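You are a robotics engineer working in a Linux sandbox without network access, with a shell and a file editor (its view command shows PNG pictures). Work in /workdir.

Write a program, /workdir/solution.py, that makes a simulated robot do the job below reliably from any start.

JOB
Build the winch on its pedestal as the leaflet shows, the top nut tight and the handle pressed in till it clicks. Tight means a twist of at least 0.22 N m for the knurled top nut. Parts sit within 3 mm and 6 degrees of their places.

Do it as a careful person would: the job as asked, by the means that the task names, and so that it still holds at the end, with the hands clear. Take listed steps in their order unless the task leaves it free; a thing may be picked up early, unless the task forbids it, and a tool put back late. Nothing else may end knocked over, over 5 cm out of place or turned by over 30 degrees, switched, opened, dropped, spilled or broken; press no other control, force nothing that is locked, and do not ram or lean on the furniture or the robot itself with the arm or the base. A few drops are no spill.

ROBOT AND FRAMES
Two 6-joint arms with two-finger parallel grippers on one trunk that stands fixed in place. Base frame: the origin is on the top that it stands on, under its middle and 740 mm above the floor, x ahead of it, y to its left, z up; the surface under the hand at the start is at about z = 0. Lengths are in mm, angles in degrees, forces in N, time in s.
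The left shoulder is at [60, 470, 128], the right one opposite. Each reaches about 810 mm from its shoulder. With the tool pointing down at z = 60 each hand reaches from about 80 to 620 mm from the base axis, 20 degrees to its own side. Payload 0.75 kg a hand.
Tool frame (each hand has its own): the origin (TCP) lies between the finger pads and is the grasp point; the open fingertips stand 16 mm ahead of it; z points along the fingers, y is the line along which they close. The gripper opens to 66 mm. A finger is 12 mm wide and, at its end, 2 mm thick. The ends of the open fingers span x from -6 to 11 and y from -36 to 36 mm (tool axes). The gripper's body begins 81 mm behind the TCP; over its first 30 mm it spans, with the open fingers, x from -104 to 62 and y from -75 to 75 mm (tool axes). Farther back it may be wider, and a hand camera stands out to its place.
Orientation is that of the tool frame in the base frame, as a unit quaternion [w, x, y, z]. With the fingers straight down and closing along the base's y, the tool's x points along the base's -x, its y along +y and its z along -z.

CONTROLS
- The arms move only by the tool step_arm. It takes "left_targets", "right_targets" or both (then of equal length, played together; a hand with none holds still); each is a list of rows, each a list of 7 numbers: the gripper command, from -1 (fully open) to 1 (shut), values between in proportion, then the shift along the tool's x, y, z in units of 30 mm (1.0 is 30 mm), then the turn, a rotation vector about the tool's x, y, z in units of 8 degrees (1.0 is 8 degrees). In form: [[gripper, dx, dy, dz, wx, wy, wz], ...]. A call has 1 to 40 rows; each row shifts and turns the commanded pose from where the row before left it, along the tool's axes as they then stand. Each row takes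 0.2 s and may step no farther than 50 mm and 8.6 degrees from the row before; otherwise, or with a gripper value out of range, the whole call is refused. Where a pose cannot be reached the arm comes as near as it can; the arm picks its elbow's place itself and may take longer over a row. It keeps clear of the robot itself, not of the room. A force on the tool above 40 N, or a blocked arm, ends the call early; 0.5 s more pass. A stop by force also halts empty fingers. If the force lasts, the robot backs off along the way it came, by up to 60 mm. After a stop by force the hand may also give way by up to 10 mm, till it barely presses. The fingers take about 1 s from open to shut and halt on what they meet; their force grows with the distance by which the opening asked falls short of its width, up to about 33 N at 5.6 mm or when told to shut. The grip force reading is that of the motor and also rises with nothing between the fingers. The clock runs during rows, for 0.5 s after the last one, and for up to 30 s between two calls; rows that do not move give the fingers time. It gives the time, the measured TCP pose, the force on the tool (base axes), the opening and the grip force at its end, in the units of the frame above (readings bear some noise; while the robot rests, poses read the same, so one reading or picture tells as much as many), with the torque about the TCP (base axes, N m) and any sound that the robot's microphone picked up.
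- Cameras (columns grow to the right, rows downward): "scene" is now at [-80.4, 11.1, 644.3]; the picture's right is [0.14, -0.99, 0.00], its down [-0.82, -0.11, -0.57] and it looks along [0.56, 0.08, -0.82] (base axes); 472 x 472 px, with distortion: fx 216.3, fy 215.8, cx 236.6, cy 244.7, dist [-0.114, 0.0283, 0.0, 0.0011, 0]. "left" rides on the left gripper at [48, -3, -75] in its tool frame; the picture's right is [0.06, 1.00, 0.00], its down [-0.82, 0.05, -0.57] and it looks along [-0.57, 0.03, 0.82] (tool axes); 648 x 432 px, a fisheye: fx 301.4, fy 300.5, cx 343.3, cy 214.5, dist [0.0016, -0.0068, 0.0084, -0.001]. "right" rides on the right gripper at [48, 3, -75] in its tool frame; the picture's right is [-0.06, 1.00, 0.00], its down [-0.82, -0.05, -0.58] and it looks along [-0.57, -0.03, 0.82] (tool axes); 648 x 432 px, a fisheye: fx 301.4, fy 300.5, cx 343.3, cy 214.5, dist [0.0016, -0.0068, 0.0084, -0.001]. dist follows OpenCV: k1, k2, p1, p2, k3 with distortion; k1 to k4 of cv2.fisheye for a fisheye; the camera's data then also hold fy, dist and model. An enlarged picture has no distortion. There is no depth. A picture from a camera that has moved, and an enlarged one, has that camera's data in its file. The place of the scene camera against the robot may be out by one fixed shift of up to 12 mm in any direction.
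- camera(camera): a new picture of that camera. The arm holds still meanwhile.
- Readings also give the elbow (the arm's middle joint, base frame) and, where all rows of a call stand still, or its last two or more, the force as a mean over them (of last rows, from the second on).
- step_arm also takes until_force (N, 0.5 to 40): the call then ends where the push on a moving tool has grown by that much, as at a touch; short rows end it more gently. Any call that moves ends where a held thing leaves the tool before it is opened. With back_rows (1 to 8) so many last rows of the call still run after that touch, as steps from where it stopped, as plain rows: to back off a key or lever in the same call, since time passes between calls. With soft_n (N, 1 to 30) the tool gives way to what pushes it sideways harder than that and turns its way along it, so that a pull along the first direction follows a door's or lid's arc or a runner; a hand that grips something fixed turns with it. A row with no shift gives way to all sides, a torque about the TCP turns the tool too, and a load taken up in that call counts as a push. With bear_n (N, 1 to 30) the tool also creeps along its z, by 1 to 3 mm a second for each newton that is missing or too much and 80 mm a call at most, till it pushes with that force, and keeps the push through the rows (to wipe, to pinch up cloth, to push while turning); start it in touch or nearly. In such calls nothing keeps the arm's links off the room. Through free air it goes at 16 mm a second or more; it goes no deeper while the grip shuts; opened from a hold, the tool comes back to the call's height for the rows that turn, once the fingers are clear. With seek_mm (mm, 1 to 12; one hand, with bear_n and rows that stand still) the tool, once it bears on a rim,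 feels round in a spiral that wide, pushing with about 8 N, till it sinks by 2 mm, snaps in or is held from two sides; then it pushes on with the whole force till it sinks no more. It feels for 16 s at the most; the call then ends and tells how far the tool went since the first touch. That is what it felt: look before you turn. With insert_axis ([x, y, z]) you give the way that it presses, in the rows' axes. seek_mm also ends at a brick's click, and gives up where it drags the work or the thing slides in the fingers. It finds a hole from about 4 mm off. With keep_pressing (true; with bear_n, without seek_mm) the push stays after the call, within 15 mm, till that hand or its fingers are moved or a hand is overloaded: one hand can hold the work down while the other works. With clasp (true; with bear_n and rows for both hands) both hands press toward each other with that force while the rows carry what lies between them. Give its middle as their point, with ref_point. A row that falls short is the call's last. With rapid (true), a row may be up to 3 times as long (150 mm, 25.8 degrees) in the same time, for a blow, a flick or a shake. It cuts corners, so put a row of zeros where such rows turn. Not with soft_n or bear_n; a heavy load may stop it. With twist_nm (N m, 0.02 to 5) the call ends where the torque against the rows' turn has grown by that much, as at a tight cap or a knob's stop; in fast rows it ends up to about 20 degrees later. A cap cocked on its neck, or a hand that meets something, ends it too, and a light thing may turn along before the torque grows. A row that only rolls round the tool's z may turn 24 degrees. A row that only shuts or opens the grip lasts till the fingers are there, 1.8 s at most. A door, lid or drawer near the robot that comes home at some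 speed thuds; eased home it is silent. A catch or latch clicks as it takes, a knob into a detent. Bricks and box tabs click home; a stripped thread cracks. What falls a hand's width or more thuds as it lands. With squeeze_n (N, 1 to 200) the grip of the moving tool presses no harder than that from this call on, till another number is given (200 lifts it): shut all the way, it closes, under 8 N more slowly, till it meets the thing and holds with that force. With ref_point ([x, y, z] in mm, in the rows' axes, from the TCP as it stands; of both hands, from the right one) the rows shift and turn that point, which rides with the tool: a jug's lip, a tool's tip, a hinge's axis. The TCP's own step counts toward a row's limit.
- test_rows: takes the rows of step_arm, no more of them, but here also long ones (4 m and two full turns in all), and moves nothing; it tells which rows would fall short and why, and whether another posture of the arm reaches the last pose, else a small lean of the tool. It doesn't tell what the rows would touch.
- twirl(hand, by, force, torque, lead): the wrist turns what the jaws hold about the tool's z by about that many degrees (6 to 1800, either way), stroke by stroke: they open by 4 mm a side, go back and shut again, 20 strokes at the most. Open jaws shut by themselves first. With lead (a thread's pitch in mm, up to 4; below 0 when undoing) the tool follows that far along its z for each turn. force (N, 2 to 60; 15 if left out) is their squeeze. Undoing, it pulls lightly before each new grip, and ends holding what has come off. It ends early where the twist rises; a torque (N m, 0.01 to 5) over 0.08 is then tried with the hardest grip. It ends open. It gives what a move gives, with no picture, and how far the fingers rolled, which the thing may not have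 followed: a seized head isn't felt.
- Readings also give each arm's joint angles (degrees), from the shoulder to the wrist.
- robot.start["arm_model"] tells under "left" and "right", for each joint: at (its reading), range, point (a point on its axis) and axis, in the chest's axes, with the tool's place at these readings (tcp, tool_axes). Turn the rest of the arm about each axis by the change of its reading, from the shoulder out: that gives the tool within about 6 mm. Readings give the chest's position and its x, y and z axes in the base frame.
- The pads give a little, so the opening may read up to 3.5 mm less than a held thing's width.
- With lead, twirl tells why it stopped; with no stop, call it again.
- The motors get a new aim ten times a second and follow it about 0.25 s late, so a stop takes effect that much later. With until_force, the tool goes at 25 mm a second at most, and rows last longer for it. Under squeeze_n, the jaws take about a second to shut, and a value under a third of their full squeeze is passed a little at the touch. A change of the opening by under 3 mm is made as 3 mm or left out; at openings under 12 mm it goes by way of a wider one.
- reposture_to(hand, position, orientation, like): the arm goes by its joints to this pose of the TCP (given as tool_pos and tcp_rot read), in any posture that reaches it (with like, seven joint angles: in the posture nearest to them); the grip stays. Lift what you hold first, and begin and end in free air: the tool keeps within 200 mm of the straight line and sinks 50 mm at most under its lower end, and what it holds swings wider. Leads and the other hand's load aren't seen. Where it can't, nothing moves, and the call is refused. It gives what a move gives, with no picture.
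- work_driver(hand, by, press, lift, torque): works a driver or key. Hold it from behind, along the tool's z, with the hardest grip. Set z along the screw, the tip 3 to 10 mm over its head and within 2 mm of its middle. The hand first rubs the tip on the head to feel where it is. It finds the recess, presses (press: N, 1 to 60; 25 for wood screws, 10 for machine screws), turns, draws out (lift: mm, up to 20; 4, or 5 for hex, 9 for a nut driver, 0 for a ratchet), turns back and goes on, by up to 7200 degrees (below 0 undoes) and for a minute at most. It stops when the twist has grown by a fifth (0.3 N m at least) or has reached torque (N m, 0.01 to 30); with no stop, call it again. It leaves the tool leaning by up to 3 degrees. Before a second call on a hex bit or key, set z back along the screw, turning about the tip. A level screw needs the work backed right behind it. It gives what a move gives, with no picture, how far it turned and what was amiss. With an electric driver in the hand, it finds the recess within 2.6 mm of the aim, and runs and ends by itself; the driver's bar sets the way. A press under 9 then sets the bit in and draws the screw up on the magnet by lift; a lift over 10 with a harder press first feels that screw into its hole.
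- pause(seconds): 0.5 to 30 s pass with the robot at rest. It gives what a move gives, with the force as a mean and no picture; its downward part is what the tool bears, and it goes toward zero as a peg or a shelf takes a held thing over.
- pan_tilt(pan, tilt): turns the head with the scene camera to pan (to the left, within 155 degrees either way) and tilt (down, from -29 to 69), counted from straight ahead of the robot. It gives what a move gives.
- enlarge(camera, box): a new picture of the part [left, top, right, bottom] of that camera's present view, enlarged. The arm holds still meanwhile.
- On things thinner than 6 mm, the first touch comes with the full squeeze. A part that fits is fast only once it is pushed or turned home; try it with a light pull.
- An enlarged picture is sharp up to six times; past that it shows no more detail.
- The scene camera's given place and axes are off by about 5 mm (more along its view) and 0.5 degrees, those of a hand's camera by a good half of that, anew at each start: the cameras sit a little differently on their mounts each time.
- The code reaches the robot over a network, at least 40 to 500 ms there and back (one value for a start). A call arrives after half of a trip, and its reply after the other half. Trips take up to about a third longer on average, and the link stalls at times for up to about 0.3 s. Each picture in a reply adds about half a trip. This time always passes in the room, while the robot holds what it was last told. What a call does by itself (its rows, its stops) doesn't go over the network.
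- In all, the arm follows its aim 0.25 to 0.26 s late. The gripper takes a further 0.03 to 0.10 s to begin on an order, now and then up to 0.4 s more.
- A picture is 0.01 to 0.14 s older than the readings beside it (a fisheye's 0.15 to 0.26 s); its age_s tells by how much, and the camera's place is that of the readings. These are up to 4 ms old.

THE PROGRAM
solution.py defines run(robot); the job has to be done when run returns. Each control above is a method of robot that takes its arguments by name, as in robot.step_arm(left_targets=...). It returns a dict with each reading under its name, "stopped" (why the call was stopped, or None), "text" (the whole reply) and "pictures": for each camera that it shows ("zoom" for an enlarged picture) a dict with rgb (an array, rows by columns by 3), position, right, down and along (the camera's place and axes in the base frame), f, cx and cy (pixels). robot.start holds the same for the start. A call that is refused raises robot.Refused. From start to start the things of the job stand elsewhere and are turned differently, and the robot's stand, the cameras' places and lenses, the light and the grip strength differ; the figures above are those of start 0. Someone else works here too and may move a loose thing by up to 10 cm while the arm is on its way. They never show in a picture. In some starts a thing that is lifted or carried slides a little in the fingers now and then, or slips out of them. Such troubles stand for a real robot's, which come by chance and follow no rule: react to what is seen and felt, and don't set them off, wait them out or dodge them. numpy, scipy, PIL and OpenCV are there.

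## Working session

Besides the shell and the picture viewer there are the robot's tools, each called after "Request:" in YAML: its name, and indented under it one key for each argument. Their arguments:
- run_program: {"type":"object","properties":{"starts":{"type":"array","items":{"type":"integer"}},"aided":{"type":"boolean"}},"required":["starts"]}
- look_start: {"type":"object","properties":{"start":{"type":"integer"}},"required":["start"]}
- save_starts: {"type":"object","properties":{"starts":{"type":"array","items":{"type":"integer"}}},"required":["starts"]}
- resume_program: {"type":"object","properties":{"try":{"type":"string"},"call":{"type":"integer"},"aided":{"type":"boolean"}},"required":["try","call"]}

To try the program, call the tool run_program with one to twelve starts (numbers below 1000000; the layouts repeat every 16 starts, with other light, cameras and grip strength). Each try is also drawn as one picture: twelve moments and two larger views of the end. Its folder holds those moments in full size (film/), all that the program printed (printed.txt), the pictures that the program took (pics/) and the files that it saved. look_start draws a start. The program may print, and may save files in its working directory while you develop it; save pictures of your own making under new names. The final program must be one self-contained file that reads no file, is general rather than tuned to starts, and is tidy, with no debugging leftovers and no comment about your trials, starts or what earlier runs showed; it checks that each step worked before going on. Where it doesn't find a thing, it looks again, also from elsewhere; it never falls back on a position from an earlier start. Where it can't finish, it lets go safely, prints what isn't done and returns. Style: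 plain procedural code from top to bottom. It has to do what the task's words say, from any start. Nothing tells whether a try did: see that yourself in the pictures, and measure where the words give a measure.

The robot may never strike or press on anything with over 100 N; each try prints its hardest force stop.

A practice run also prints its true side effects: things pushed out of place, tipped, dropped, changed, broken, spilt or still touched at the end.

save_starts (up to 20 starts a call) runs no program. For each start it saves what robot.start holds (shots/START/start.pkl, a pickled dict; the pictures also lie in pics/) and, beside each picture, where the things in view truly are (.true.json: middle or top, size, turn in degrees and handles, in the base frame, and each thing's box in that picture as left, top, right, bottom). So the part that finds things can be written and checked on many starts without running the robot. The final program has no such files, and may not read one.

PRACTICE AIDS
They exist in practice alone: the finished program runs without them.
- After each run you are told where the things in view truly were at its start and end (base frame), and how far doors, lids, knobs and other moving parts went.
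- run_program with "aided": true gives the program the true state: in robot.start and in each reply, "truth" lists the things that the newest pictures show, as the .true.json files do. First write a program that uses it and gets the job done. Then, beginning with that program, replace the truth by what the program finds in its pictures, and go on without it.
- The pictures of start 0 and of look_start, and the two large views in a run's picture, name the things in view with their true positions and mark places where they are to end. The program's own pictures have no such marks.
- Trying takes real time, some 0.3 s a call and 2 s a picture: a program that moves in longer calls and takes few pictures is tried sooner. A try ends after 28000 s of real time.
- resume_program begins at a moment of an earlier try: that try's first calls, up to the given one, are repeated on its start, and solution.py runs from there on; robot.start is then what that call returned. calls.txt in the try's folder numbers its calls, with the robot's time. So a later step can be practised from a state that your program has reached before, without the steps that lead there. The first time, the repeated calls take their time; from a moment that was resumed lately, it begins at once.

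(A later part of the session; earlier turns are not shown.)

Request:
run_program:
  starts: [240,241,242,243,244,245,246,247]
  aided: false

```text
start 240: the program ran to its end; ended at 2164 s after 1202 calls; force stops 0; side effects: none; picture: runs/060_start240/film.png
truly, at the start (base frame, mm): gear pin middle [648.0, -153.0, 15.0], turned 21.0 degrees; gear middle [524.0, 147.0, 6.0], turned 44.0 degrees; gear pin middle [369.0, -113.0, 15.0], turned 104.0 degrees; gear middle [314.0, -210.0, 6.0], turned 86.0 degrees; pawl middle [565.0, -144.0, 7.0], turned -152.0 degrees; pawl middle [433.0, -264.0, 7.0], turned 112.0 degrees; pawl middle [327.0, -155.0, 7.0], turned 128.0 degrees; pawl middle [283.0, -126.0, 7.0], turned -9.0 degrees; drum washer middle [495.0, -204.0, 15.0], turned -90.0 degrees; roller cage middle [386.0, -222.0, 12.0], turned -104.0 degrees; roller cage middle [632.0, -267.0, 12.0], turned -73.0 degrees; spacer middle [305.0, -289.0, 5.0], turned -46.0 degrees; drum middle [402.0, 284.0, 50.0], turned -89.0 degrees; deep jaw middle [340.0, 459.0, 17.0], turned 14.0 degrees; stripper ring middle [502.0, 48.0, 5.0], turned -38.0 degrees; flat jaw middle [272.0, 290.0, 8.0], turned 169.0 degrees
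truly, at the end (base frame, mm): gear pin middle [380.0, 65.0, 40.0], turned 85.0 degrees; gear middle [380.0, 135.0, 43.0], turned 45.0 degrees; gear pin middle [380.0, 135.0, 40.0], turned 100.0 degrees; gear middle [380.0, 65.0, 43.0], turned -134.0 degrees; pawl middle [351.0, 78.0, 40.0], turned -39.0 degrees; pawl middle [353.0, 100.0, 128.0], turned -89.0 degrees; roller cage middle [380.0, 100.0, 103.0], turned -56.0 degrees; spacer middle [380.0, 100.0, 86.0], turned 49.0 degrees; drum middle [379.0, 100.0, 76.0], turned -90.0 degrees; deep jaw middle [380.0, 100.0, 134.0], turned 52.0 degrees; stripper ring middle [380.0, 100.0, 145.0], turned 75.0 degrees; flat jaw middle [380.0, 100.0, 158.0], turned -50.0 degrees; feeder arm middle [363.0, 100.0, 170.0], turned -90.0 degrees; spindle middle [380.0, 100.0, 145.0], turned 138.0 degrees; knurled top nut middle [380.0, 100.0, 181.0], turned -62.0 degrees; lock-in handle middle [381.0, 3.0, 252.0], turned -90.0 degrees
Mishap: the spacer is not under the hand.
Mishap: the deep jaw slipped out.
Mishap: the deep jaw slipped out.

start 241: the program ran to its end; ended at 2176 s after 1189 calls; force stops 0; side effects: none; picture: runs/060_start241/film.png
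truly, at the start (base frame, mm): gear pin middle [287.0, -99.0, 15.0], turned -4.0 degrees; gear middle [435.0, -31.0, 6.0], turned -163.0 degrees; gear pin middle [470.0, 75.0, 15.0], turned 6.0 degrees; gear middle [123.0, -144.0, 6.0], turned -110.0 degrees; pawl middle [481.0, 21.0, 7.0], turned -35.0 degrees; pawl middle [314.0, 170.0, 7.0], turned -18.0 degrees; pawl middle [362.0, -252.0, 7.0], turned 115.0 degrees; pawl middle [507.0, -26.0, 7.0], turned 158.0 degrees; drum washer middle [445.0, -254.0, 15.0], turned -90.0 degrees; roller cage middle [216.0, -61.0, 12.0], turned -11.0 degrees; roller cage middle [542.0, -284.0, 12.0], turned 161.0 degrees; spacer middle [357.0, -87.0, 5.0], turned 86.0 degrees; drum middle [350.0, 270.0, 50.0], turned -14.0 degrees; deep jaw middle [378.0, 467.0, 17.0], turned -54.0 degrees; stripper ring middle [130.0, 343.0, 5.0], turned 147.0 degrees; flat jaw middle [164.0, 25.0, 8.0], turned 94.0 degrees
truly, at the end (base frame, mm): gear pin middle [329.0, 85.0, 40.0], turned -94.0 degrees; gear middle [331.0, 15.0, 43.0], turned 0.0 degrees; gear pin middle [330.0, 15.0, 40.0], turned 76.0 degrees; gear middle [329.0, 85.0, 43.0], turned -90.0 degrees; pawl middle [303.0, 51.0, 128.0], turned -90.0 degrees; pawl middle [360.0, 72.0, 40.0], turned 141.0 degrees; pawl middle [300.0, 28.0, 40.0], turned -40.0 degrees; pawl middle [356.0, 50.0, 128.0], turned 90.0 degrees; drum washer middle [330.0, 50.0, 54.0], turned -146.0 degrees; roller cage middle [330.0, 50.0, 103.0], turned 44.0 degrees; spacer middle [330.0, 50.0, 86.0], turned -3.0 degrees; drum middle [330.0, 50.0, 76.0], turned -90.0 degrees; deep jaw middle [330.0, 50.0, 134.0], turned 108.0 degrees; stripper ring middle [330.0, 50.0, 145.0], turned -15.0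 degrees; flat jaw middle [330.0, 50.0, 158.0], turned 7.0 degrees; feeder arm middle [313.0, 50.0, 170.0], turned -90.0 degrees

start 242: the program ran to its end; ended at 2321 s after 1172 calls; force stops 0; side effects: none; picture: runs/060_start242/film.png
truly, at the start (base frame, mm): gear pin middle [319.0, -367.0, 15.0], turned 167.0 degrees; gear middle [539.0, -288.0, 6.0], turned -173.0 degrees; gear middle [507.0, -121.0, 6.0], turned -17.0 degrees; pawl middle [272.0, -248.0, 7.0], turned 91.0 degrees; pawl middle [344.0, -246.0, 7.0], turned 6.0 degrees; pawl middle [334.0, -152.0, 7.0], turned -161.0 degrees; pawl middle [250.0, -204.0, 7.0], turned -159.0 degrees; drum washer middle [445.0, -354.0, 15.0], turned -90.0 degrees; roller cage middle [441.0, 31.0, 12.0], turned -105.0 degrees; roller cage middle [139.0, -281.0, 12.0], turned -128.0 degrees; spacer middle [267.0, -442.0, 5.0], turned -159.0 degrees; drum middle [299.0, 147.0, 50.0], turned 152.0 degrees; deep jaw middle [610.0, 273.0, 17.0], turned 4.0 degrees; stripper ring middle [88.0, 103.0, 5.0], turned 174.0 degrees; flat jaw middle [146.0, 311.0, 8.0], turned 63.0 degrees; feeder arm middle [134.0, -49.0, 5.0], turned 173.0 degrees
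truly, at the end (base frame, mm): gear middle [330.0, -15.0, 43.0], turned 22.0 degrees; gear middle [330.0, -84.0, 43.0], turned 113.0 degrees; drum washer middle [330.0, -50.0, 54.0], turned -113.0 degrees; roller cage middle [330.0, -50.0, 103.0], turned -73.0 degrees; drum middle [329.0, -50.0, 76.0], turned 91.0 degrees; deep jaw middle [330.0, -50.0, 134.0], turned 11.0 degrees; stripper ring middle [330.0, -50.0, 145.0], turned -105.0 degrees; flat jaw middle [330.0, -50.0, 158.0], turned 128.0 degrees; feeder arm middle [313.0, -50.0, 170.0], turned -91.0 degrees; spindle middle [330.0, -50.0, 145.0], turned 134.0 degrees; knurled top nut middle [330.0, -50.0, 181.0], turned -139.0 degrees; lock-in handle middle [327.0, -147.0, 252.0], turned -91.0 degrees
Mishap: the pawl is not where it was.

start 243: the program ran to its end; ended at 2482 s after 1260 calls; force stops 0; side effects: none; picture: runs/060_start243/film.png
truly, at the start (base frame, mm): gear pin middle [280.0, -337.0, 15.0], turned -103.0 degrees; gear middle [194.0, -27.0, 6.0], turned 163.0 degrees; gear pin middle [297.0, -362.0, 15.0], turned 86.0 degrees; gear middle [112.0, -277.0, 6.0], turned -21.0 degrees; pawl middle [434.0, -148.0, 7.0], turned -93.0 degrees; pawl middle [313.0, -212.0, 7.0], turned -157.0 degrees; pawl middle [273.0, 43.0, 7.0], turned -75.0 degrees; pawl middle [184.0, -225.0, 7.0], turned 0.0 degrees; drum washer middle [495.0, -304.0, 15.0], turned -90.0 degrees; roller cage middle [505.0, -23.0, 12.0], turned 98.0 degrees; roller cage middle [275.0, -147.0, 12.0], turned 178.0 degrees; spacer middle [541.0, -396.0, 5.0], turned -115.0 degrees; drum middle [399.0, 168.0, 50.0], turned -88.0 degrees; deep jaw middle [408.0, 297.0, 17.0], turned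 -95.0 degrees; stripper ring middle [137.0, 46.0, 5.0], turned 179.0 degrees; flat jaw middle [161.0, 338.0, 8.0], turned -104.0 degrees
truly, at the end (base frame, mm): pawl middle [409.0, 22.0, 40.0], turned 141.0 degrees; roller cage middle [380.0, 0.0, 103.0], turned 172.0 degrees; drum middle [381.0, -1.0, 76.0], turned -90.0 degrees; deep jaw middle [380.0, 0.0, 134.0], turned 61.0 degrees; stripper ring middle [380.0, 0.0, 145.0], turned -151.0 degrees; flat jaw middle [379.0, 0.0, 158.0], turned -41.0 degrees; feeder arm middle [363.0, -1.0, 170.0], turned -89.0 degrees; spindle middle [380.0, 0.0, 145.0], turned 102.0 degrees; knurled top nut middle [380.0, 0.0, 181.0], turned 9.0 degrees; lock-in handle middle [380.0, -97.0, 253.0], turned -90.0 degrees
Mishap: the pawl is not where it was.
Mishap: the feeder is not on its seat.

start 244: the program ran to its end; ended at 2176 s after 1123 calls; force stops 0; side effects: none; picture: runs/060_start244/film.png
truly, at the start (base frame, mm): gear pin middle [565.0, 206.0, 15.0], turned -99.0 degrees; gear middle [344.0, -91.0, 6.0], turned 3.0 degrees; gear middle [595.0, -87.0, 6.0], turned 132.0 degrees; pawl middle [386.0, -23.0, 7.0], turned -94.0 degrees; pawl middle [415.0, -28.0, 7.0], turned -38.0 degrees; pawl middle [324.0, 59.0, 7.0], turned -25.0 degrees; pawl middle [262.0, 182.0, 7.0], turned -45.0 degrees; drum washer middle [495.0, -104.0, 15.0], turned -90.0 degrees; roller cage middle [224.0, -116.0, 12.0], turned 78.0 degrees; roller cage middle [210.0, 189.0, 12.0], turned -78.0 degrees; spacer middle [512.0, 123.0, 5.0], turned -87.0 degrees; drum middle [405.0, 370.0, 50.0], turned -177.0 degrees; deep jaw middle [408.0, 603.0, 17.0], turned -154.0 degrees; stripper ring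 middle [497.0, 239.0, 5.0], turned -128.0 degrees; flat jaw middle [209.0, 532.0, 8.0], turned -7.0 degrees; feeder arm middle [328.0, -170.0, 5.0], turned -34.0 degrees
truly, at the end (base frame, mm): gear pin middle [380.0, 235.0, 40.0], turned -115.0 degrees; gear middle [379.0, 235.0, 43.0], turned -135.0 degrees; pawl middle [410.0, 222.0, 40.0], turned 141.0 degrees; pawl middle [406.0, 201.0, 128.0], turned 90.0 degrees; pawl middle [350.0, 178.0, 40.0], turned -39.0 degrees; pawl middle [354.0, 201.0, 128.0], turned -90.0 degrees; roller cage middle [380.0, 200.0, 103.0], turned 76.0 degrees; roller cage middle [380.0, 200.0, 69.0], turned -41.0 degrees; spacer middle [380.0, 200.0, 86.0], turned 31.0 degrees; drum middle [380.0, 201.0, 76.0], turned -90.0 degrees; deep jaw middle [381.0, 200.0, 134.0], turned -47.0 degrees; stripper ring middle [381.0, 200.0, 145.0], turned 9.0 degrees; flat jaw middle [380.0, 200.0, 158.0], turned -164.0 degrees; feeder arm middle [363.0, 199.0, 170.0], turned -90.0 degrees; spindle middle [380.0, 200.0, 145.0], turned -28.0 degrees; knurled top nut middle [380.0, 200.0, 181.0], turned 50.0 degrees
Mishap: the gear slipped out.
Mishap: the cage is not where it was.
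Mishap: the deep jaw slipped out.

start 245: the program ran to its end; ended at 3164 s after 1403 calls; force stops 0; side effects: none; picture: runs/060_start245/film.png
truly, at the start (base frame, mm): gear pin middle [669.0, -297.0, 15.0], turned 116.0 degrees; gear middle [409.0, -248.0, 6.0], turned -153.0 degrees; gear pin middle [413.0, -167.0, 15.0], turned -117.0 degrees; gear middle [525.0, -53.0, 6.0], turned 93.0 degrees; pawl middle [442.0, -138.0, 7.0], turned -68.0 degrees; pawl middle [479.0, -66.0, 7.0], turned -30.0 degrees; pawl middle [289.0, -141.0, 7.0], turned 142.0 degrees; pawl middle [262.0, -347.0, 7.0], turned -31.0 degrees; drum washer middle [495.0, -304.0, 15.0], turned -90.0 degrees; roller cage middle [154.0, -73.0, 12.0], turned 33.0 degrees; roller cage middle [261.0, -246.0, 12.0], turned -55.0 degrees; spacer middle [574.0, -278.0, 5.0], turned 154.0 degrees; drum middle [363.0, 189.0, 50.0], turned -174.0 degrees; deep jaw middle [129.0, 153.0, 17.0], turned -141.0 degrees; stripper ring middle [333.0, 460.0, 5.0], turned 173.0 degrees; flat jaw middle [182.0, 288.0, 8.0], turned 70.0 degrees
truly, at the end (base frame, mm): gear middle [379.0, 35.0, 43.0], turned 45.0 degrees; pawl middle [351.0, -22.0, 40.0], turned -39.0 degrees; pawl middle [407.0, 2.0, 128.0], turned 89.0 degrees; spacer middle [380.0, 0.0, 86.0], turned -163.0 degrees; drum middle [380.0, 1.0, 76.0], turned 91.0 degrees; deep jaw middle [380.0, 0.0, 134.0], turned -58.0 degrees; stripper ring middle [380.0, 0.0, 145.0], turned -72.0 degrees; flat jaw middle [380.0, 0.0, 158.0], turned -99.0 degrees; feeder arm middle [363.0, 0.0, 170.0], turned -90.0 degrees; spindle middle [380.0, 0.0, 145.0], turned -105.0 degrees; knurled top nut middle [380.0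, 0.0, 181.0], turned -108.0 degrees; lock-in handle middle [381.0, -97.0, 252.0], turned -90.0 degrees
Mishap: the fingers do not get round the pin.
Mishap: the drum is not under the hand.
Mishap: the drum is not under the hand.
Mishap: the drum is not under the hand.

start 246: the program ran to its end; ended at 2089 s after 1125 calls; force stops 0; side effects: none; picture: runs/060_start246/film.png
truly, at the start (base frame, mm): gear pin middle [289.0, -93.0, 15.0], turned 40.0 degrees; gear middle [240.0, -108.0, 6.0], turned 94.0 degrees; gear pin middle [510.0, 130.0, 15.0], turned -6.0 degrees; gear middle [340.0, -93.0, 6.0], turned 117.0 degrees; pawl middle [320.0, -156.0, 7.0], turned 18.0 degrees; pawl middle [282.0, -179.0, 7.0], turned 131.0 degrees; pawl middle [523.0, 15.0, 7.0], turned -71.0 degrees; pawl middle [257.0, -251.0, 7.0], turned 123.0 degrees; drum washer middle [445.0, -254.0, 15.0], turned -90.0 degrees; roller cage middle [406.0, -344.0, 12.0], turned -40.0 degrees; roller cage middle [287.0, -313.0, 12.0], turned 178.0 degrees; spacer middle [539.0, -236.0, 5.0], turned -57.0 degrees; drum middle [306.0, 270.0, 50.0], turned -84.0 degrees; deep jaw middle [286.0, 465.0, 17.0], turned 90.0 degrees; stripper ring middle [146.0, 36.0, 5.0], turned 35.0 degrees; flat jaw middle [110.0, 274.0, 8.0], turned 126.0 degrees
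truly, at the end (base frame, mm): gear pin middle [330.0, 15.0, 40.0], turned 5.0 degrees; gear middle [329.0, 85.0, 43.0], turned 45.0 degrees; gear pin middle [329.0, 85.0, 40.0], turned -101.0 degrees; gear middle [330.0, 15.0, 43.0], turned 112.0 degrees; pawl middle [300.0, 28.0, 40.0], turned -40.0 degrees; pawl middle [360.0, 72.0, 40.0], turned 141.0 degrees; pawl middle [304.0, 50.0, 128.0], turned -92.0 degrees; pawl middle [357.0, 49.0, 128.0], turned 88.0 degrees; drum washer middle [330.0, 50.0, 54.0], turned -137.0 degrees; roller cage middle [330.0, 50.0, 69.0], turned 165.0 degrees; roller cage middle [330.0, 50.0, 103.0], turned -29.0 degrees; drum middle [331.0, 49.0, 76.0], turned 89.0 degrees; deep jaw middle [330.0, 51.0, 134.0], turned -17.0 degrees; stripper ring middle [330.0, 51.0, 145.0], turned -124.0 degrees; flat jaw middle [330.0, 50.0, 158.0], turned -26.0 degrees; feeder arm middle [313.0, 50.0, 170.0], turned -90.0 degrees
Mishap: the spacer is not under the hand.

start 247: the program ran to its end; ended at 1964 s after 1089 calls; force stops 0; side effects: none; picture: runs/060_start247/film.png
truly, at the start (base frame, mm): gear pin middle [156.0, 159.0, 15.0], turned 41.0 degrees; gear middle [450.0, 98.0, 6.0], turned -2.0 degrees; gear pin middle [610.0, -107.0, 15.0], turned -145.0 degrees; gear middle [226.0, -90.0, 6.0], turned -11.0 degrees; pawl middle [225.0, 34.0, 7.0], turned 1.0 degrees; pawl middle [403.0, -213.0, 7.0], turned -146.0 degrees; pawl middle [267.0, 26.0, 7.0], turned -22.0 degrees; pawl middle [311.0, 26.0, 7.0], turned -92.0 degrees; drum washer middle [442.0, -153.0, 15.0], turned -93.0 degrees; roller cage middle [365.0, 13.0, 12.0], turned 90.0 degrees; roller cage middle [174.0, 8.0, 12.0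], turned 77.0 degrees; spacer middle [180.0, -280.0, 5.0], turned 28.0 degrees; drum middle [291.0, 387.0, 50.0], turned -74.0 degrees; deep jaw middle [616.0, 508.0, 17.0], turned -87.0 degrees; stripper ring middle [214.0, 258.0, 5.0], turned -62.0 degrees; flat jaw middle [296.0, 568.0, 8.0], turned 94.0 degrees
truly, at the end (base frame, mm): gear pin middle [330.0, 185.0, 40.0], turned -156.0 degrees; gear middle [331.0, 114.0, 43.0], turned -135.0 degrees; gear middle [330.0, 185.0, 43.0], turned 45.0 degrees; pawl middle [356.0, 150.0, 128.0], turned 91.0 degrees; pawl middle [300.0, 128.0, 40.0], turned -40.0 degrees; pawl middle [303.0, 149.0, 128.0], turned -90.0 degrees; pawl middle [359.0, 172.0, 40.0], turned 141.0 degrees; drum washer middle [330.0, 150.0, 54.0], turned -61.0 degrees; roller cage middle [330.0, 150.0, 103.0], turned 128.0 degrees; roller cage middle [330.0, 150.0, 69.0], turned -99.0 degrees; spacer middle [330.0, 150.0, 86.0], turned 134.0 degrees; drum middle [329.0, 150.0, 76.0], turned -91.0 degrees; deep jaw middle [330.0, 150.0, 134.0], turned -126.0 degrees; stripper ring middle [331.0, 150.0, 145.0], turned -116.0 degrees; flat jaw middle [330.0, 150.0, 158.0], turned -7.0 degrees; feeder arm middle [314.0, 150.0, 170.0], turned -90.0 degrees
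Mishap: the handle slipped out.
```

```bash
cd /workdir && cat dev/ends.py && python dev/ends.py 060; ls runs/060_start241; for s in 240 241 242 243 244 245 246 247; do echo == $s; cat runs/060_start$s/printed.txt; done
```

```text
import sys, glob
from PIL import Image, ImageDraw
run = sys.argv[1]
dirs = sorted(glob.glob('/workdir/runs/%s_start*' % run))
sheet = Image.new('RGB', (4 * 480, 2 * 420))
for k, d in enumerate(dirs):
    f = sorted(glob.glob(d + '/film/11_*.png'))[0]
    im = Image.open(f).convert('RGB')
    w, h = im.size
    im = im.crop((int(w * .2), int(h * .17), int(w * .8), int(h * .695))).resize((480, 420), Image.LANCZOS)
    ImageDraw.Draw(im).text((4, 4), d.split('/')[-1], fill='red')
    sheet.paste(im, (k % 4 * 480, k // 4 * 420))
sheet.save('/workdir/v/ends.png')
print(w, h)
640 400
calls.txt
film
film.png
pics
printed.txt
solution.py
== 240
Mishap: the spacer is not under the hand.
Mishap: the deep jaw slipped out.
Mishap: the deep jaw slipped out.
== 241
== 242
Mishap: the pawl is not where it was.
== 243
Mishap: the pawl is not where it was.
Mishap: the feeder is not on its seat.
== 244
Mishap: the gear slipped out.
Mishap: the cage is not where it was.
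Mishap: the deep jaw slipped out.
== 245
Mishap: the fingers do not get round the pin.
Mishap: the drum is not under the hand.
Mishap: the drum is not under the hand.
Mishap: the drum is not under the hand.
== 246
Mishap: the spacer is not under the hand.
== 247
Mishap: the handle slipped out.
```

View /workdir/v/ends.png

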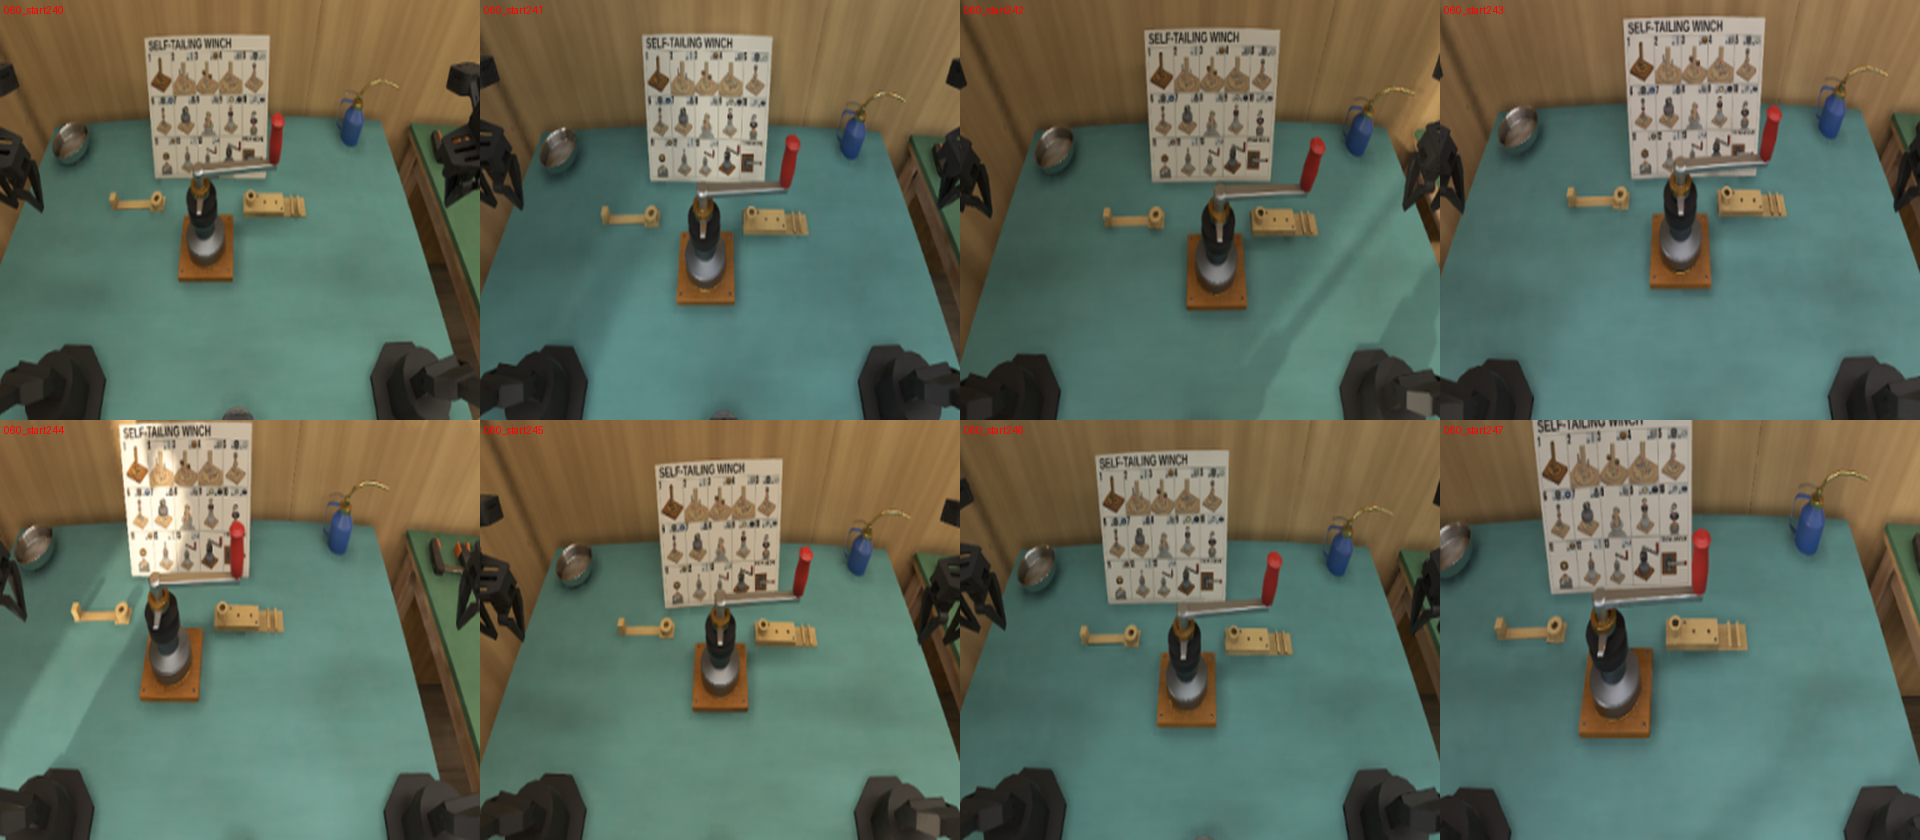

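```bash
cd /workdir && grep -n "not under the hand" -B40 -A12 solution.py | sed -n 1,160p; ls runs/060_start245/pics | wc -l; head -c 1500 runs/060_start245/calls.txt
```

```text
2008-
2009-
2010-def open_up(h, plan):
2011-    """Lets go and draws the hand back."""
2012-    set_fingers(h, min(ARM[h]['width'] + plan['give'], 66))
2013-    withdraw(h, backed_off(plan, hand_pose(h), 30))
2014-
2015-
2016-def look_closely(h, thing, near=None):
2017-    """Measures a loose part from close by, in a posture near the one given; the long handle from two places.
2018-    Returns how far it had been misjudged."""
2019-    kind, before, pictures = thing['kind'], thing['pose'], []
2020-    long = kind == 'handle'
2021-    park(OTHER[h])
2022-    for attempt in range(2 + long):
2023-        try:
2024-            face(h, carry(before, grip_point(kind)), (260, 320) if long else (150, 190), near=near,
2025-                 unlike=[picture['pose'][:3, 3] for picture in pictures])
2026-        except Trouble:
2027-            break
2028-        pictures.append(picture_of(h, thing, 14 + 10 * long))
2029-        found, share = refined(pictures[-1 - long:], thing, 10) if attempt >= long else (before, 0)
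2030-        if share > 0.4:
2031-            thing['pose'] = found
2032-            return gap(before, found, grip_point(kind))
2033-    thing['state'] = 'lost'
2034-    JOB['absent'].append((kind, before[:3, 3]))
2035-    raise Trouble('the %s is not where it was' % kind)
2036-
2037-
2038-def grasp(h, thing, plan):
2039-    """Shuts a hand on a resting part."""
2040-    kind = thing['kind']
2041-
2042-    def goal(back=0):
2043-        return backed_off(plan, gripping(thing, thing['pose'] @ plan['spin'], plan), back)
2044-    set_fingers(h, plan['opening'])
2045-    travel(h, joints_for(h, goal(30)))
2046-    if not examine(h, thing, 4, 0 if kind in ('drum', 'handle') else 12) and thing['state'] == 'loose':
2047-        thing['state'] = 'loose' if kind == 'handle' else 'lost'
2048:        raise Trouble('the %s is not under the hand' % kind)
2049-    glide(h, goal(KINDS[kind]['bite'] + 5))
2050-    settle(h, goal(KINDS[kind]['bite'] + 4), (3, 0, 14), 1.5, 2, tries=3)
2051-    glide(h, goal(1.5))
2052-    settle(h, goal(), (3, 0, 14), 0.7, 0.7, 1.0)
2053-    if kind in ('pin', 'pawl') and toppled(kind, thing['pose']):
2054-        press_down(h, shift(0, 0, -2) @ goal(), (3, 0, 14))
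2055-    if norm(gap(goal(), hand_pose(h), (3, 0, 14))[:3]) > 3.5:
2056-        withdraw(h, goal(30))
2057-        raise Trouble('the fingers do not get round the %s' % kind)
2058-    set_fingers(h, 0)
2059-    # Fingers that stay too far apart may have caught on what the part lies on.
2060-    for rise in (1.7, 3.4):
584
1 0.9 s reposture_to
2 3.5 s step_arm
3 4.6 s reposture_to
4 7.1 s step_arm
5 8.7 s pan_tilt
6 9.2 s camera
7 9.8 s enlarge
8 12.1 s step_arm
9 12.5 s enlarge
10 14.5 s step_arm
11 14.8 s enlarge
12 16.8 s step_arm
13 17.2 s enlarge
14 21.6 s step_arm
15 22.0 s enlarge
16 28.4 s step_arm
17 28.9 s enlarge
18 33.2 s step_arm
19 33.6 s enlarge
20 42.5 s step_arm
21 43.0 s enlarge
22 47.7 s step_arm
23 48.2 s enlarge
24 52.1 s step_arm
25 52.5 s enlarge
26 57.0 s step_arm
27 57.4 s enlarge
28 62.4 s step_arm
29 62.8 s enlarge
30 67.3 s step_arm
31 67.7 s enlarge
32 72.6 s step_arm
33 73.0 s enlarge
34 82.2 s step_arm
35 82.6 s enlarge
36 86.9 s step_arm
37 88.8 s step_arm
38 89.2 s enlarge
39 91.1 s step_arm
40 91.5 s enlarge
41 93.4 s step_arm
42 93.8 s enlarge
43 98.1 s step_arm
44 98.5 s enlarge
45 105.2 s step_arm
46 105.7 s enlarge
47 110.4 s step_arm
48 110.8 s enlarge
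49 113.9 s step_arm
50 114.2 s enlarge
51 117.1 s step_arm
52 117.4 s enlarge
53 120.6 s step_arm
54 121.0 s enlarge
55 123.7 s step_arm
56 124.1 s enlarge
57 127.1 s step_arm
58 127.7 s enlarge
59 133.0 s step_arm
60 133.4 s enlarge
61 136.6 s step_arm
62 137.0 s enlarge
63 144.1 s step_arm
64 144.6 s enlarge
65 150.0 s step_arm
66 150.3 s enlarge
67 157.8 s step_arm
68 158.2 s enlarge
69 164.3 s step_arm
70 164.8 s enlarge
71 170.3 s step_arm
72 170.7 s enlarge
73 175.8 s step_arm
74 176.2 s enlarge
75 181.7 s step_arm
76 182.1 s enlarge
77 186.2 s step_arm
78 186.6 s enlarge
79 194.1 s step_arm
80 199.0 s
```

View /workdir/runs/060_start245/film.png

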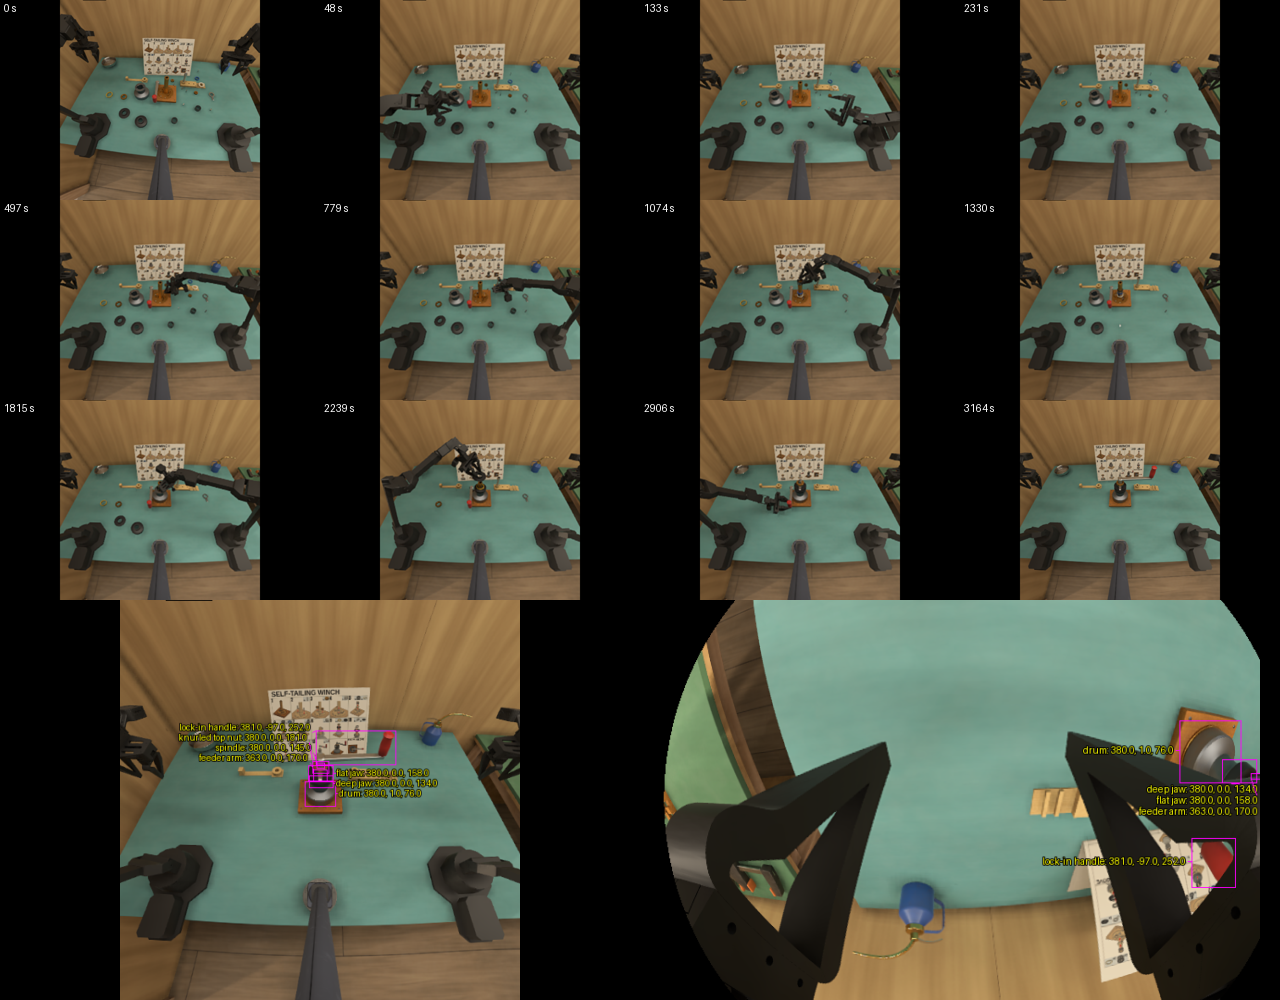

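```bash
cd /workdir && grep -n "^def examine" -A48 solution.py; grep -n "^def pockets_turn" -A30 solution.py; grep -n "^def refined" -A32 solution.py; awk '$2>1150 && $2<1800' runs/060_start245/calls.txt | grep -v step_arm | tr '\n' ';'; ls runs/060_start245/pics | head -5
```

```text
1983:def examine(h, thing, search, swing):
1984-    """Measures a resting part from where the hand is. Tells whether it is there."""
1985-    picture = picture_of(h, thing, search + 4)
1986-    found, share = refined([picture], thing, search, swing)
1987-    if share > 0.4:
1988-        thing['pose'] = found
1989-        turn = pockets_turn(picture, found) if thing['kind'] == 'drum' and swing else 0
1990-        if abs(turn) >= 12:
1991-            thing['pose'] = found @ about(2, turn)
1992-            thing['pose'] = refined([picture], thing, 2, 6)[0]
1993-    return share > 0.4
1994-
1995-
1996-def hold(h, thing, holds):
1997-    """Notes what a hand holds, and its pose in the hand's frame."""
1998-    balls = part_balls(thing['kind'])
1999-    ARM[h].update(thing=thing, holds=holds, load=np.c_[carry(holds, balls[:, :3]), balls[:, 3]],
2000-                  weight=KINDS[thing['kind']].get('weight', 0.05))
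2001-    thing.update(state='held', hand=h)
2002-
2003-
2004-def part_with(h, at, state):
2005-    """Notes that a hand no longer holds its part, and where that is."""
2006-    ARM[h]['thing'].update(pose=at, state=state)
2007-    ARM[h].update(thing=None, load=None, weight=0, bias=np.zeros(6))
2008-
2009-
2010-def open_up(h, plan):
2011-    """Lets go and draws the hand back."""
2012-    set_fingers(h, min(ARM[h]['width'] + plan['give'], 66))
2013-    withdraw(h, backed_off(plan, hand_pose(h), 30))
2014-
2015-
2016-def look_closely(h, thing, near=None):
2017-    """Measures a loose part from close by, in a posture near the one given; the long handle from two places.
2018-    Returns how far it had been misjudged."""
2019-    kind, before, pictures = thing['kind'], thing['pose'], []
2020-    long = kind == 'handle'
2021-    park(OTHER[h])
2022-    for attempt in range(2 + long):
2023-        try:
2024-            face(h, carry(before, grip_point(kind)), (260, 320) if long else (150, 190), near=near,
2025-                 unlike=[picture['pose'][:3, 3] for picture in pictures])
2026-        except Trouble:
2027-            break
2028-        pictures.append(picture_of(h, thing, 14 + 10 * long))
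2029-        found, share = refined(pictures[-1 - long:], thing, 10) if attempt >= long else (before, 0)
2030-        if share > 0.4:
2031-            thing['pose'] = found
1328:def pockets_turn(picture, at):
1329-    """How far the drum is turned from this pose, going by its pockets alone, and rather by little than by much."""
1330-    turns, edges = np.arange(-90, 90, 2), np.vstack(pocket_edges(DRUM_POCKETS, 99))
1331-    matches = [match_map(picture, seen, edges, 2 * picture['scale'])[0].max()
1332-               for seen in inv(picture['pose']) @ at @ about(2, turns)]
1333-    return turns[np.argmax(np.where(abs(turns) < 12, 1.25 * np.maximum(matches, 0.05), matches))]
1334-
1335-
1336-def surest(fits):
1337-    """Of some poses, each with how well it matches, the one that matches best."""
1338-    return max(fits, key=lambda fit: fit[1])
1339-
1340-
1341-def refined(pictures, thing, search, swing=180):
1342-    """The pose of a resting part that may be so far (search) and so much turned (swing) from how it is thought to be,
1343-    and the share of its edges met."""
1344-    swing = min(KINDS[thing['kind']].get('alike', 0) / 2, swing)
1345-    spread = [search, search, 3, 0.01, 0.01, 8 if swing else 0.01]
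1346-    variants = about(2, np.linspace(-swing, swing, 1 + 2 * int(swing / 3)))
1347-    if thing['kind'] == 'handle' and thing['state'] == 'built':
1348-        variants, spread = about(2, np.arange(-swing, swing + 0.1, 0.7)), [3, 3, 3, 2, 2, 2]
1349-    elif thing['kind'] == 'handle' or lean_of(thing['pose']) > 3:
1350-        variants, spread = about(2, [0]), [search, search, search if thing['kind'] == 'handle' else 2, 4, 4, 4]
1351-    fits = [measure(pictures, thing, spread, search, variants)]
1352-    for cell in np.geomspace(7, 2, 8) if thing['kind'] == 'handle' and search > 6 else ():
1353-        guess = polished(pictures, thing, thing['pose'], cell)[0]
1354-        fits.append(measure(pictures, thing, spread, 1, inv(thing['pose']) @ guess[None]))
1355-    return surest(fits)
1356-
1357-
1358-# ---------------------------------------------------------------- surveying the top
1341:def refined(pictures, thing, search, swing=180):
1342-    """The pose of a resting part that may be so far (search) and so much turned (swing) from how it is thought to be,
1343-    and the share of its edges met."""
1344-    swing = min(KINDS[thing['kind']].get('alike', 0) / 2, swing)
1345-    spread = [search, search, 3, 0.01, 0.01, 8 if swing else 0.01]
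1346-    variants = about(2, np.linspace(-swing, swing, 1 + 2 * int(swing / 3)))
1347-    if thing['kind'] == 'handle' and thing['state'] == 'built':
1348-        variants, spread = about(2, np.arange(-swing, swing + 0.1, 0.7)), [3, 3, 3, 2, 2, 2]
1349-    elif thing['kind'] == 'handle' or lean_of(thing['pose']) > 3:
1350-        variants, spread = about(2, [0]), [search, search, search if thing['kind'] == 'handle' else 2, 4, 4, 4]
1351-    fits = [measure(pictures, thing, spread, search, variants)]
1352-    for cell in np.geomspace(7, 2, 8) if thing['kind'] == 'handle' and search > 6 else ():
1353-        guess = polished(pictures, thing, thing['pose'], cell)[0]
1354-        fits.append(measure(pictures, thing, spread, 1, inv(thing['pose']) @ guess[None]))
1355-    return surest(fits)
1356-
1357-
1358-# ---------------------------------------------------------------- surveying the top
1359-
1360-def overview(h, point):
1361-    """A picture of the top round a point as if a hand's camera looked straight down, made of enlarged ones."""
1362-    at = camera_pose(h, ARM[h]['q'])
1363-    xs, ys = (np.arange(v + VIEW_REACH, v - VIEW_REACH, -1 / MAP_SCALE) for v in point[:2])
1364-    total, weights = np.zeros((len(xs), len(ys), 3), np.float32), np.zeros((len(xs), len(ys), 1), np.float32)
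1365-    for rows, columns in itertools.product((slice(len(xs) // 2 + 20), slice(len(xs) // 2 - 20, None)), repeat=2):
1366-        picture = snap(h, carry(inv(at), [(xs[rows][i], ys[columns][j], 0) for i in (0, -1) for j in (0, -1)]), 0)
1367-        free = np.uint8(uncovered(picture, np.dstack(np.meshgrid(*map(np.arange, picture['rgb'].shape[1::-1]))), 1))
1368-        weight = np.minimum(cv2.distanceTransform(free, cv2.DIST_L1, 3), 30)
1369-        layers = top_view(picture, np.dstack([picture['rgb'], weight]).astype(np.float32), xs[rows], ys[columns], 0)
1370-        total[rows, columns] += layers[..., :3] * layers[..., 3:]
1371-        weights[rows, columns] += layers[..., 3:]
1372-    x, y, z = at[:3, 3]
1373-    return dict(rgb=np.uint8(total / np.maximum(weights, 1e-6) + 0.5), fingers=np.uint8(weights[..., 0] < 1), camera=h,
541 1176.0 s enlarge;543 1184.2 s enlarge;546 1193.4 s enlarge;547 1194.0 s enlarge;548 1194.6 s enlarge;549 1195.3 s enlarge;551 1198.2 s enlarge;552 1198.8 s enlarge;553 1199.5 s enlarge;554 1200.2 s enlarge;556 1203.2 s enlarge;557 1203.8 s enlarge;558 1204.4 s enlarge;559 1205.1 s enlarge;561 1213.1 s enlarge;563 1216.7 s enlarge;565 1246.9 s enlarge;567 1254.2 s enlarge;570 1263.7 s enlarge;571 1264.3 s enlarge;572 1265.0 s enlarge;573 1265.6 s enlarge;575 1268.4 s enlarge;576 1269.0 s enlarge;577 1269.9 s enlarge;578 1270.5 s enlarge;580 1273.6 s enlarge;581 1274.2 s enlarge;582 1275.0 s enlarge;583 1275.7 s enlarge;585 1283.4 s enlarge;587 1287.1 s enlarge;589 1316.8 s enlarge;591 1323.6 s enlarge;594 1333.0 s enlarge;595 1333.6 s enlarge;596 1334.3 s enlarge;597 1335.0 s enlarge;599 1337.8 s enlarge;600 1338.4 s enlarge;601 1339.1 s enlarge;602 1339.8 s enlarge;604 1342.8 s enlarge;605 1343.4 s enlarge;606 1344.0 s enlarge;607 1344.6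 s enlarge;609 1352.2 s enlarge;611 1355.6 s enlarge;613 1385.4 s enlarge;615 1392.8 s enlarge;626 1421.0 s enlarge;630 1429.7 s enlarge;632 1438.2 s enlarge;654 1488.7 s enlarge;658 1507.9 s enlarge;669 1532.7 s enlarge;671 1540.2 s enlarge;682 1566.1 s enlarge;684 1574.0 s enlarge;694 1597.6 s enlarge;697 1608.9 s enlarge;700 1613.6 s enlarge;708 1631.8 s enlarge;709 1632.5 s enlarge;726 1661.2 s enlarge;727 1661.8 s enlarge;740 1684.2 s enlarge;743 1695.7 s enlarge;746 1701.8 s enlarge;755 1720.0 s enlarge;765 1738.2 s enlarge;768 1744.2 s enlarge;775 1759.7 s enlarge;776 1760.4 s enlarge;790 1784.1 s enlarge;791 1784.8 s enlarge;000_left.json
000_left.png
000_right.json
000_right.png
000_scene.json
```

```bash
cd /workdir && diff final_054.keep solution.py; grep -c "drum is not under" runs/05[2-9]*/printed.txt | grep -v ":0"; cat dev/st.py
```

```text
82c82,83
<                  width=56, bite=30, leans=(-80,), turns=range(0, 180, 15), alike=180, over='cage', weight=0.5),
---
>                  width=56, bite=30, leans=(-80,), turns=range(0, 180, 15), alike=180, over='cage', weight=0.5,
>                  wall=(56.2, 22, 6.5)),
103a105
> DRUM_ON_SIDE = 109
1084c1086
<     return kind in ('deep jaw', 'flat jaw', 'feeder') and lean_of(at) > 120
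---
>     return kind in ('drum', 'deep jaw', 'flat jaw', 'feeder') and lean_of(at) > 120
1143c1145,1149
<         return np.vstack([polygon(outline, 12, 2), circle(4.25, 12)])
---
>         if eye[2] > 0.5 * norm(eye[:2]):
>             return np.vstack([polygon(outline, 12, 2), circle(4.25, 12)])
>         tips = outline[norm(outline, axis=1) > 15]
>         edges = np.vstack([polygon(outline, z, 2) for z in (0, 12)] + [segment((*a, 1), (*a, 11), 6) for a in tips])
>         return edges[edges[:, :2] @ eye[:2] > 0]
1321a1328,1335
> def pockets_turn(picture, at):
>     """How far the drum is turned from this pose, going by its pockets alone, and rather by little than by much."""
>     turns, edges = np.arange(-90, 90, 2), np.vstack(pocket_edges(DRUM_POCKETS, 99))
>     matches = [match_map(picture, seen, edges, 2 * picture['scale'])[0].max()
>                for seen in inv(picture['pose']) @ at @ about(2, turns)]
>     return turns[np.argmax(np.where(abs(turns) < 12, 1.25 * np.maximum(matches, 0.05), matches))]
> 
> 
1381c1395
<         level = tones(dict(view))
---
>         level = tones(dict(view)).copy()
1674a1689,1691
>     if kind == 'drum':
>         return [new_grip(kind, about(2, turn) @ shift(-3, side * aside, deeper - 16), width, 0, draw=1)
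>                 for turn in shape['turns'] for side in (1, -1)]
1843a1861
>         lying = about(0, DRUM_ON_SIDE) if kind == 'drum' else lying
1967c1985,1986
<     found, share = refined([picture_of(h, thing, search + 4)], thing, search, swing)
---
>     picture = picture_of(h, thing, search + 4)
>     found, share = refined([picture], thing, search, swing)
1969a1989,1992
>         turn = pockets_turn(picture, found) if thing['kind'] == 'drum' and swing else 0
>         if abs(turn) >= 12:
>             thing['pose'] = found @ about(2, turn)
>             thing['pose'] = refined([picture], thing, 2, 6)[0]
2000,2001c2023,2027
<         face(h, carry(before, grip_point(kind)), (260, 320) if long else (150, 190), near=near,
<              unlike=[picture['pose'][:3, 3] for picture in pictures])
---
>         try:
>             face(h, carry(before, grip_point(kind)), (260, 320) if long else (150, 190), near=near,
>                  unlike=[picture['pose'][:3, 3] for picture in pictures])
>         except Trouble:
>             break
2349a2376,2383
> def moving_plan(thing, places):
>     """The best plan to bring a part to a better place. Upside down, it is turned over; the drum is laid on its side."""
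>     kind = thing['kind']
>     if inverted(kind, thing['pose']):
>         return relay_plan(thing, places, 0, False) if kind == 'drum' else turnover_plan(thing)
>     return relay_plan(thing, places, 0, kind != 'spindle')
> 
> 
2356,2357c2390
<     plan = plan or best_of(turnover_plan(thing) if inverted(kind, thing['pose'])
<                            else relay_plan(thing, places, 0, kind != 'spindle') for thing in loose)
---
>     plan = plan or best_of(moving_plan(thing, places) for thing in loose)
2486a2520,2530
> def credit(pictures, thing, at):
>     """How far a pose found by edges can be trusted: less if nothing bears the part there, and less if it lacks the
>     part's colour."""
>     kind, colour = thing['kind'], PAINT[thing['kind']][0]
>     lowered = np.insert(carry(shift(0, 0, -12) @ at, part_balls(kind)[:, :3]), 3, 0, axis=1)
>     borne = distances(lowered, known_blocks(thing) + JOB['unknown']).min() < 0
>     body = carry(at, circle(*np.mean(KINDS[kind]['section'], 0))[:, :3])
>     shown = np.mean([sample(colour_map(dict(picture), colour), pixels(picture, body[None])) for picture in pictures])
>     return (1 if borne else 0.7) * (1 if colour == 'steel' else np.interp(shown / 255, (0.1, 0.4), (0.7, 1)))
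> 
> 
2513c2557
<     return landed(kind, at), share * (sunk(thing, at) < 5)
---
>     return landed(kind, at), share * (sunk(thing, at) < 5) * credit(pictures, thing, at)
2567,2568c2611,2612
< def fell_in(thing):
<     """Tells whether a part that was lost over the seat of the present step has come to rest on it."""
---
> def look_on_seat(thing):
>     """Counts a part as built if it was lost over the seat of the present step, or found there, and sits on it well."""
2571,2573c2615,2618
<         return False
<     last, seat = thing['pose'], seat_of(step)
<     if norm((last - seat)[:2, 3]) < 40 and last[2, 3] > seat[2, 3] - 5:
---
>         return
>     last, state, seat = thing['pose'], thing['state'], seat_of(step)
>     apart = (last - seat)[:3, 3]
>     if state == 'lost' and norm(apart[:2]) < 40 and apart[2] > -5 or norm(apart) < 3.5 and lean_of(last) < 6:
2579c2624
<             thing.update(pose=last, state='lost')
---
>             thing.update(pose=last, state=state)
2582d2626
<     return thing['state'] == 'built'
2590c2634
<     """Whatever is lost may lie anywhere, also on top of the post."""
---
>     """Whatever is lost may lie anywhere, also on top of the post. The search keeps well away from strange things."""
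2594c2638,2649
<     JOB['feared'] = anywhere if size else []
---
>     JOB['feared'] = anywhere + [block(x, y, 120, 230) for x, y, *_ in JOB['unknown']] if size else []
> 
> 
> def places_to_look(views, thing):
>     """Where a lost part may be: at its traces, where it was last seen, or, for a gear, anywhere on the pedestal,
>     against which it does not stand out."""
>     kind = thing['kind']
>     if kind == 'handle':
>         return []
>     below = carry(thing['pose'], middle_of(kind)) - (0, 0, 0.4 * size_of(kind))
>     hidden = carry(JOB['pedestal'], np.vstack([circle(42, 42, count=8), circle(88, 28, count=4)])[:, :3])
>     return traces_of(views, thing) + [below] + sorted(hidden, key=lambda point: norm(point - below)) * (kind == 'gear')
2604,2605c2659
<             below = carry(thing['pose'], middle_of(thing['kind'])) - (0, 0, 0.4 * size_of(thing['kind']))
<             for point in traces_of(views, thing) + [below] if thing['kind'] != 'handle' else ():
---
>             for point in places_to_look(views, thing):
2609,2610c2663
<             if thing['state'] == 'lost':
<                 fell_in(thing)
---
>             look_on_seat(thing)
"""exec this, then load(run,start,name): offline planning state"""
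import sys,os,glob,pickle; sys.path.insert(0,'/workdir/dev')
os.makedirs('/tmp/off',exist_ok=True); os.chdir('/tmp/off')
import lib; from lib import *
def load(run,start,name):
    A,J,t=pickle.load(open('/workdir/runs/%03d_start%s/%s.pkl'%(run,start,name),'rb'))
    ARM.clear(); ARM.update(A); JOB.clear(); JOB.update(J); patch(); return t
def patch():
    JOB.setdefault('margin',4); JOB.setdefault('mishaps',(Trouble,))
    for k in('feared','absent','tried'): JOB.setdefault(k,[])
    for t in JOB['things']:
        t['step']=next((s for s in STEPS if s==t.get('step')),None)
def things(kind): return [t for t in JOB['things'] if t['kind']==kind]
def plan_picture(extra=(),name='/workdir/v/a.png',s=1.2):
    im=np.full((int(900*s),int(1300*s),3),255,np.uint8)
    P=lambda p:np.c_[(700-p[:,1])*s,(800-p[:,0])*s].astype(np.int32)
    for b in sorted(list(all_obstacles())+list(extra),key=lambda b:b[6]):
        x,y,turn,l,w,r,top=b
        rim=circle(max(r,.1),0,count=24)[:,:3]; rim+=np.sign(rim)*(l,w,0)
        c=int(max(0,230-top*1.1)); q=P(carry(shift(x,y,0)@about(2,turn),rim))
        cv2.fillConvexPoly(im,q,(c,c,255) if any(b is u for u in JOB['unknown']) else (c,c,c)); cv2.polylines(im,[q],True,(0,0,0))
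    for t in JOB['things']:
        if t['state']=='loose': cv2.putText(im,t['kind'],tuple(map(int,P(t['pose'][None,:3,3])[0]+(8,-8))),0,0.5,(200,0,0),1,cv2.LINE_AA)
    cv2.imwrite(name,im)
RUNOF={0:40,1:39,2:38,3:38,4:40,5:39,6:40,7:40,8:40,9:40,10:40,11:40,12:41,13:41,14:41,15:41}
def at_step(n,k,keep=None):
    """layout n as it would be before step k; keep: index among things of the part that is to remain loose"""
    load(RUNOF[n],n,'step00'); JOB['tried']=[]; JOB.setdefault('not there',[])
    for h in HANDS: ARM[h].update(q=PARK_POSTURE.copy(),aim=PARK_POSTURE.copy(),width=66)
    for s in STEPS[:k]:
        t=[t for i,t in enumerate(JOB['things']) if t['kind']==s['kind'] and t['state']=='loose' and i!=keep][0]
        t.update(pose=seat_of(s)@shift(0,0,-6*(s['kind']=='nut')),state='built',step=s)
def views_of(run,n,name='views'):
    V,T=pickle.load(open('/workdir/runs/%03d_start%d/%s.pkl'%(run,n,name),'rb')); return V
```

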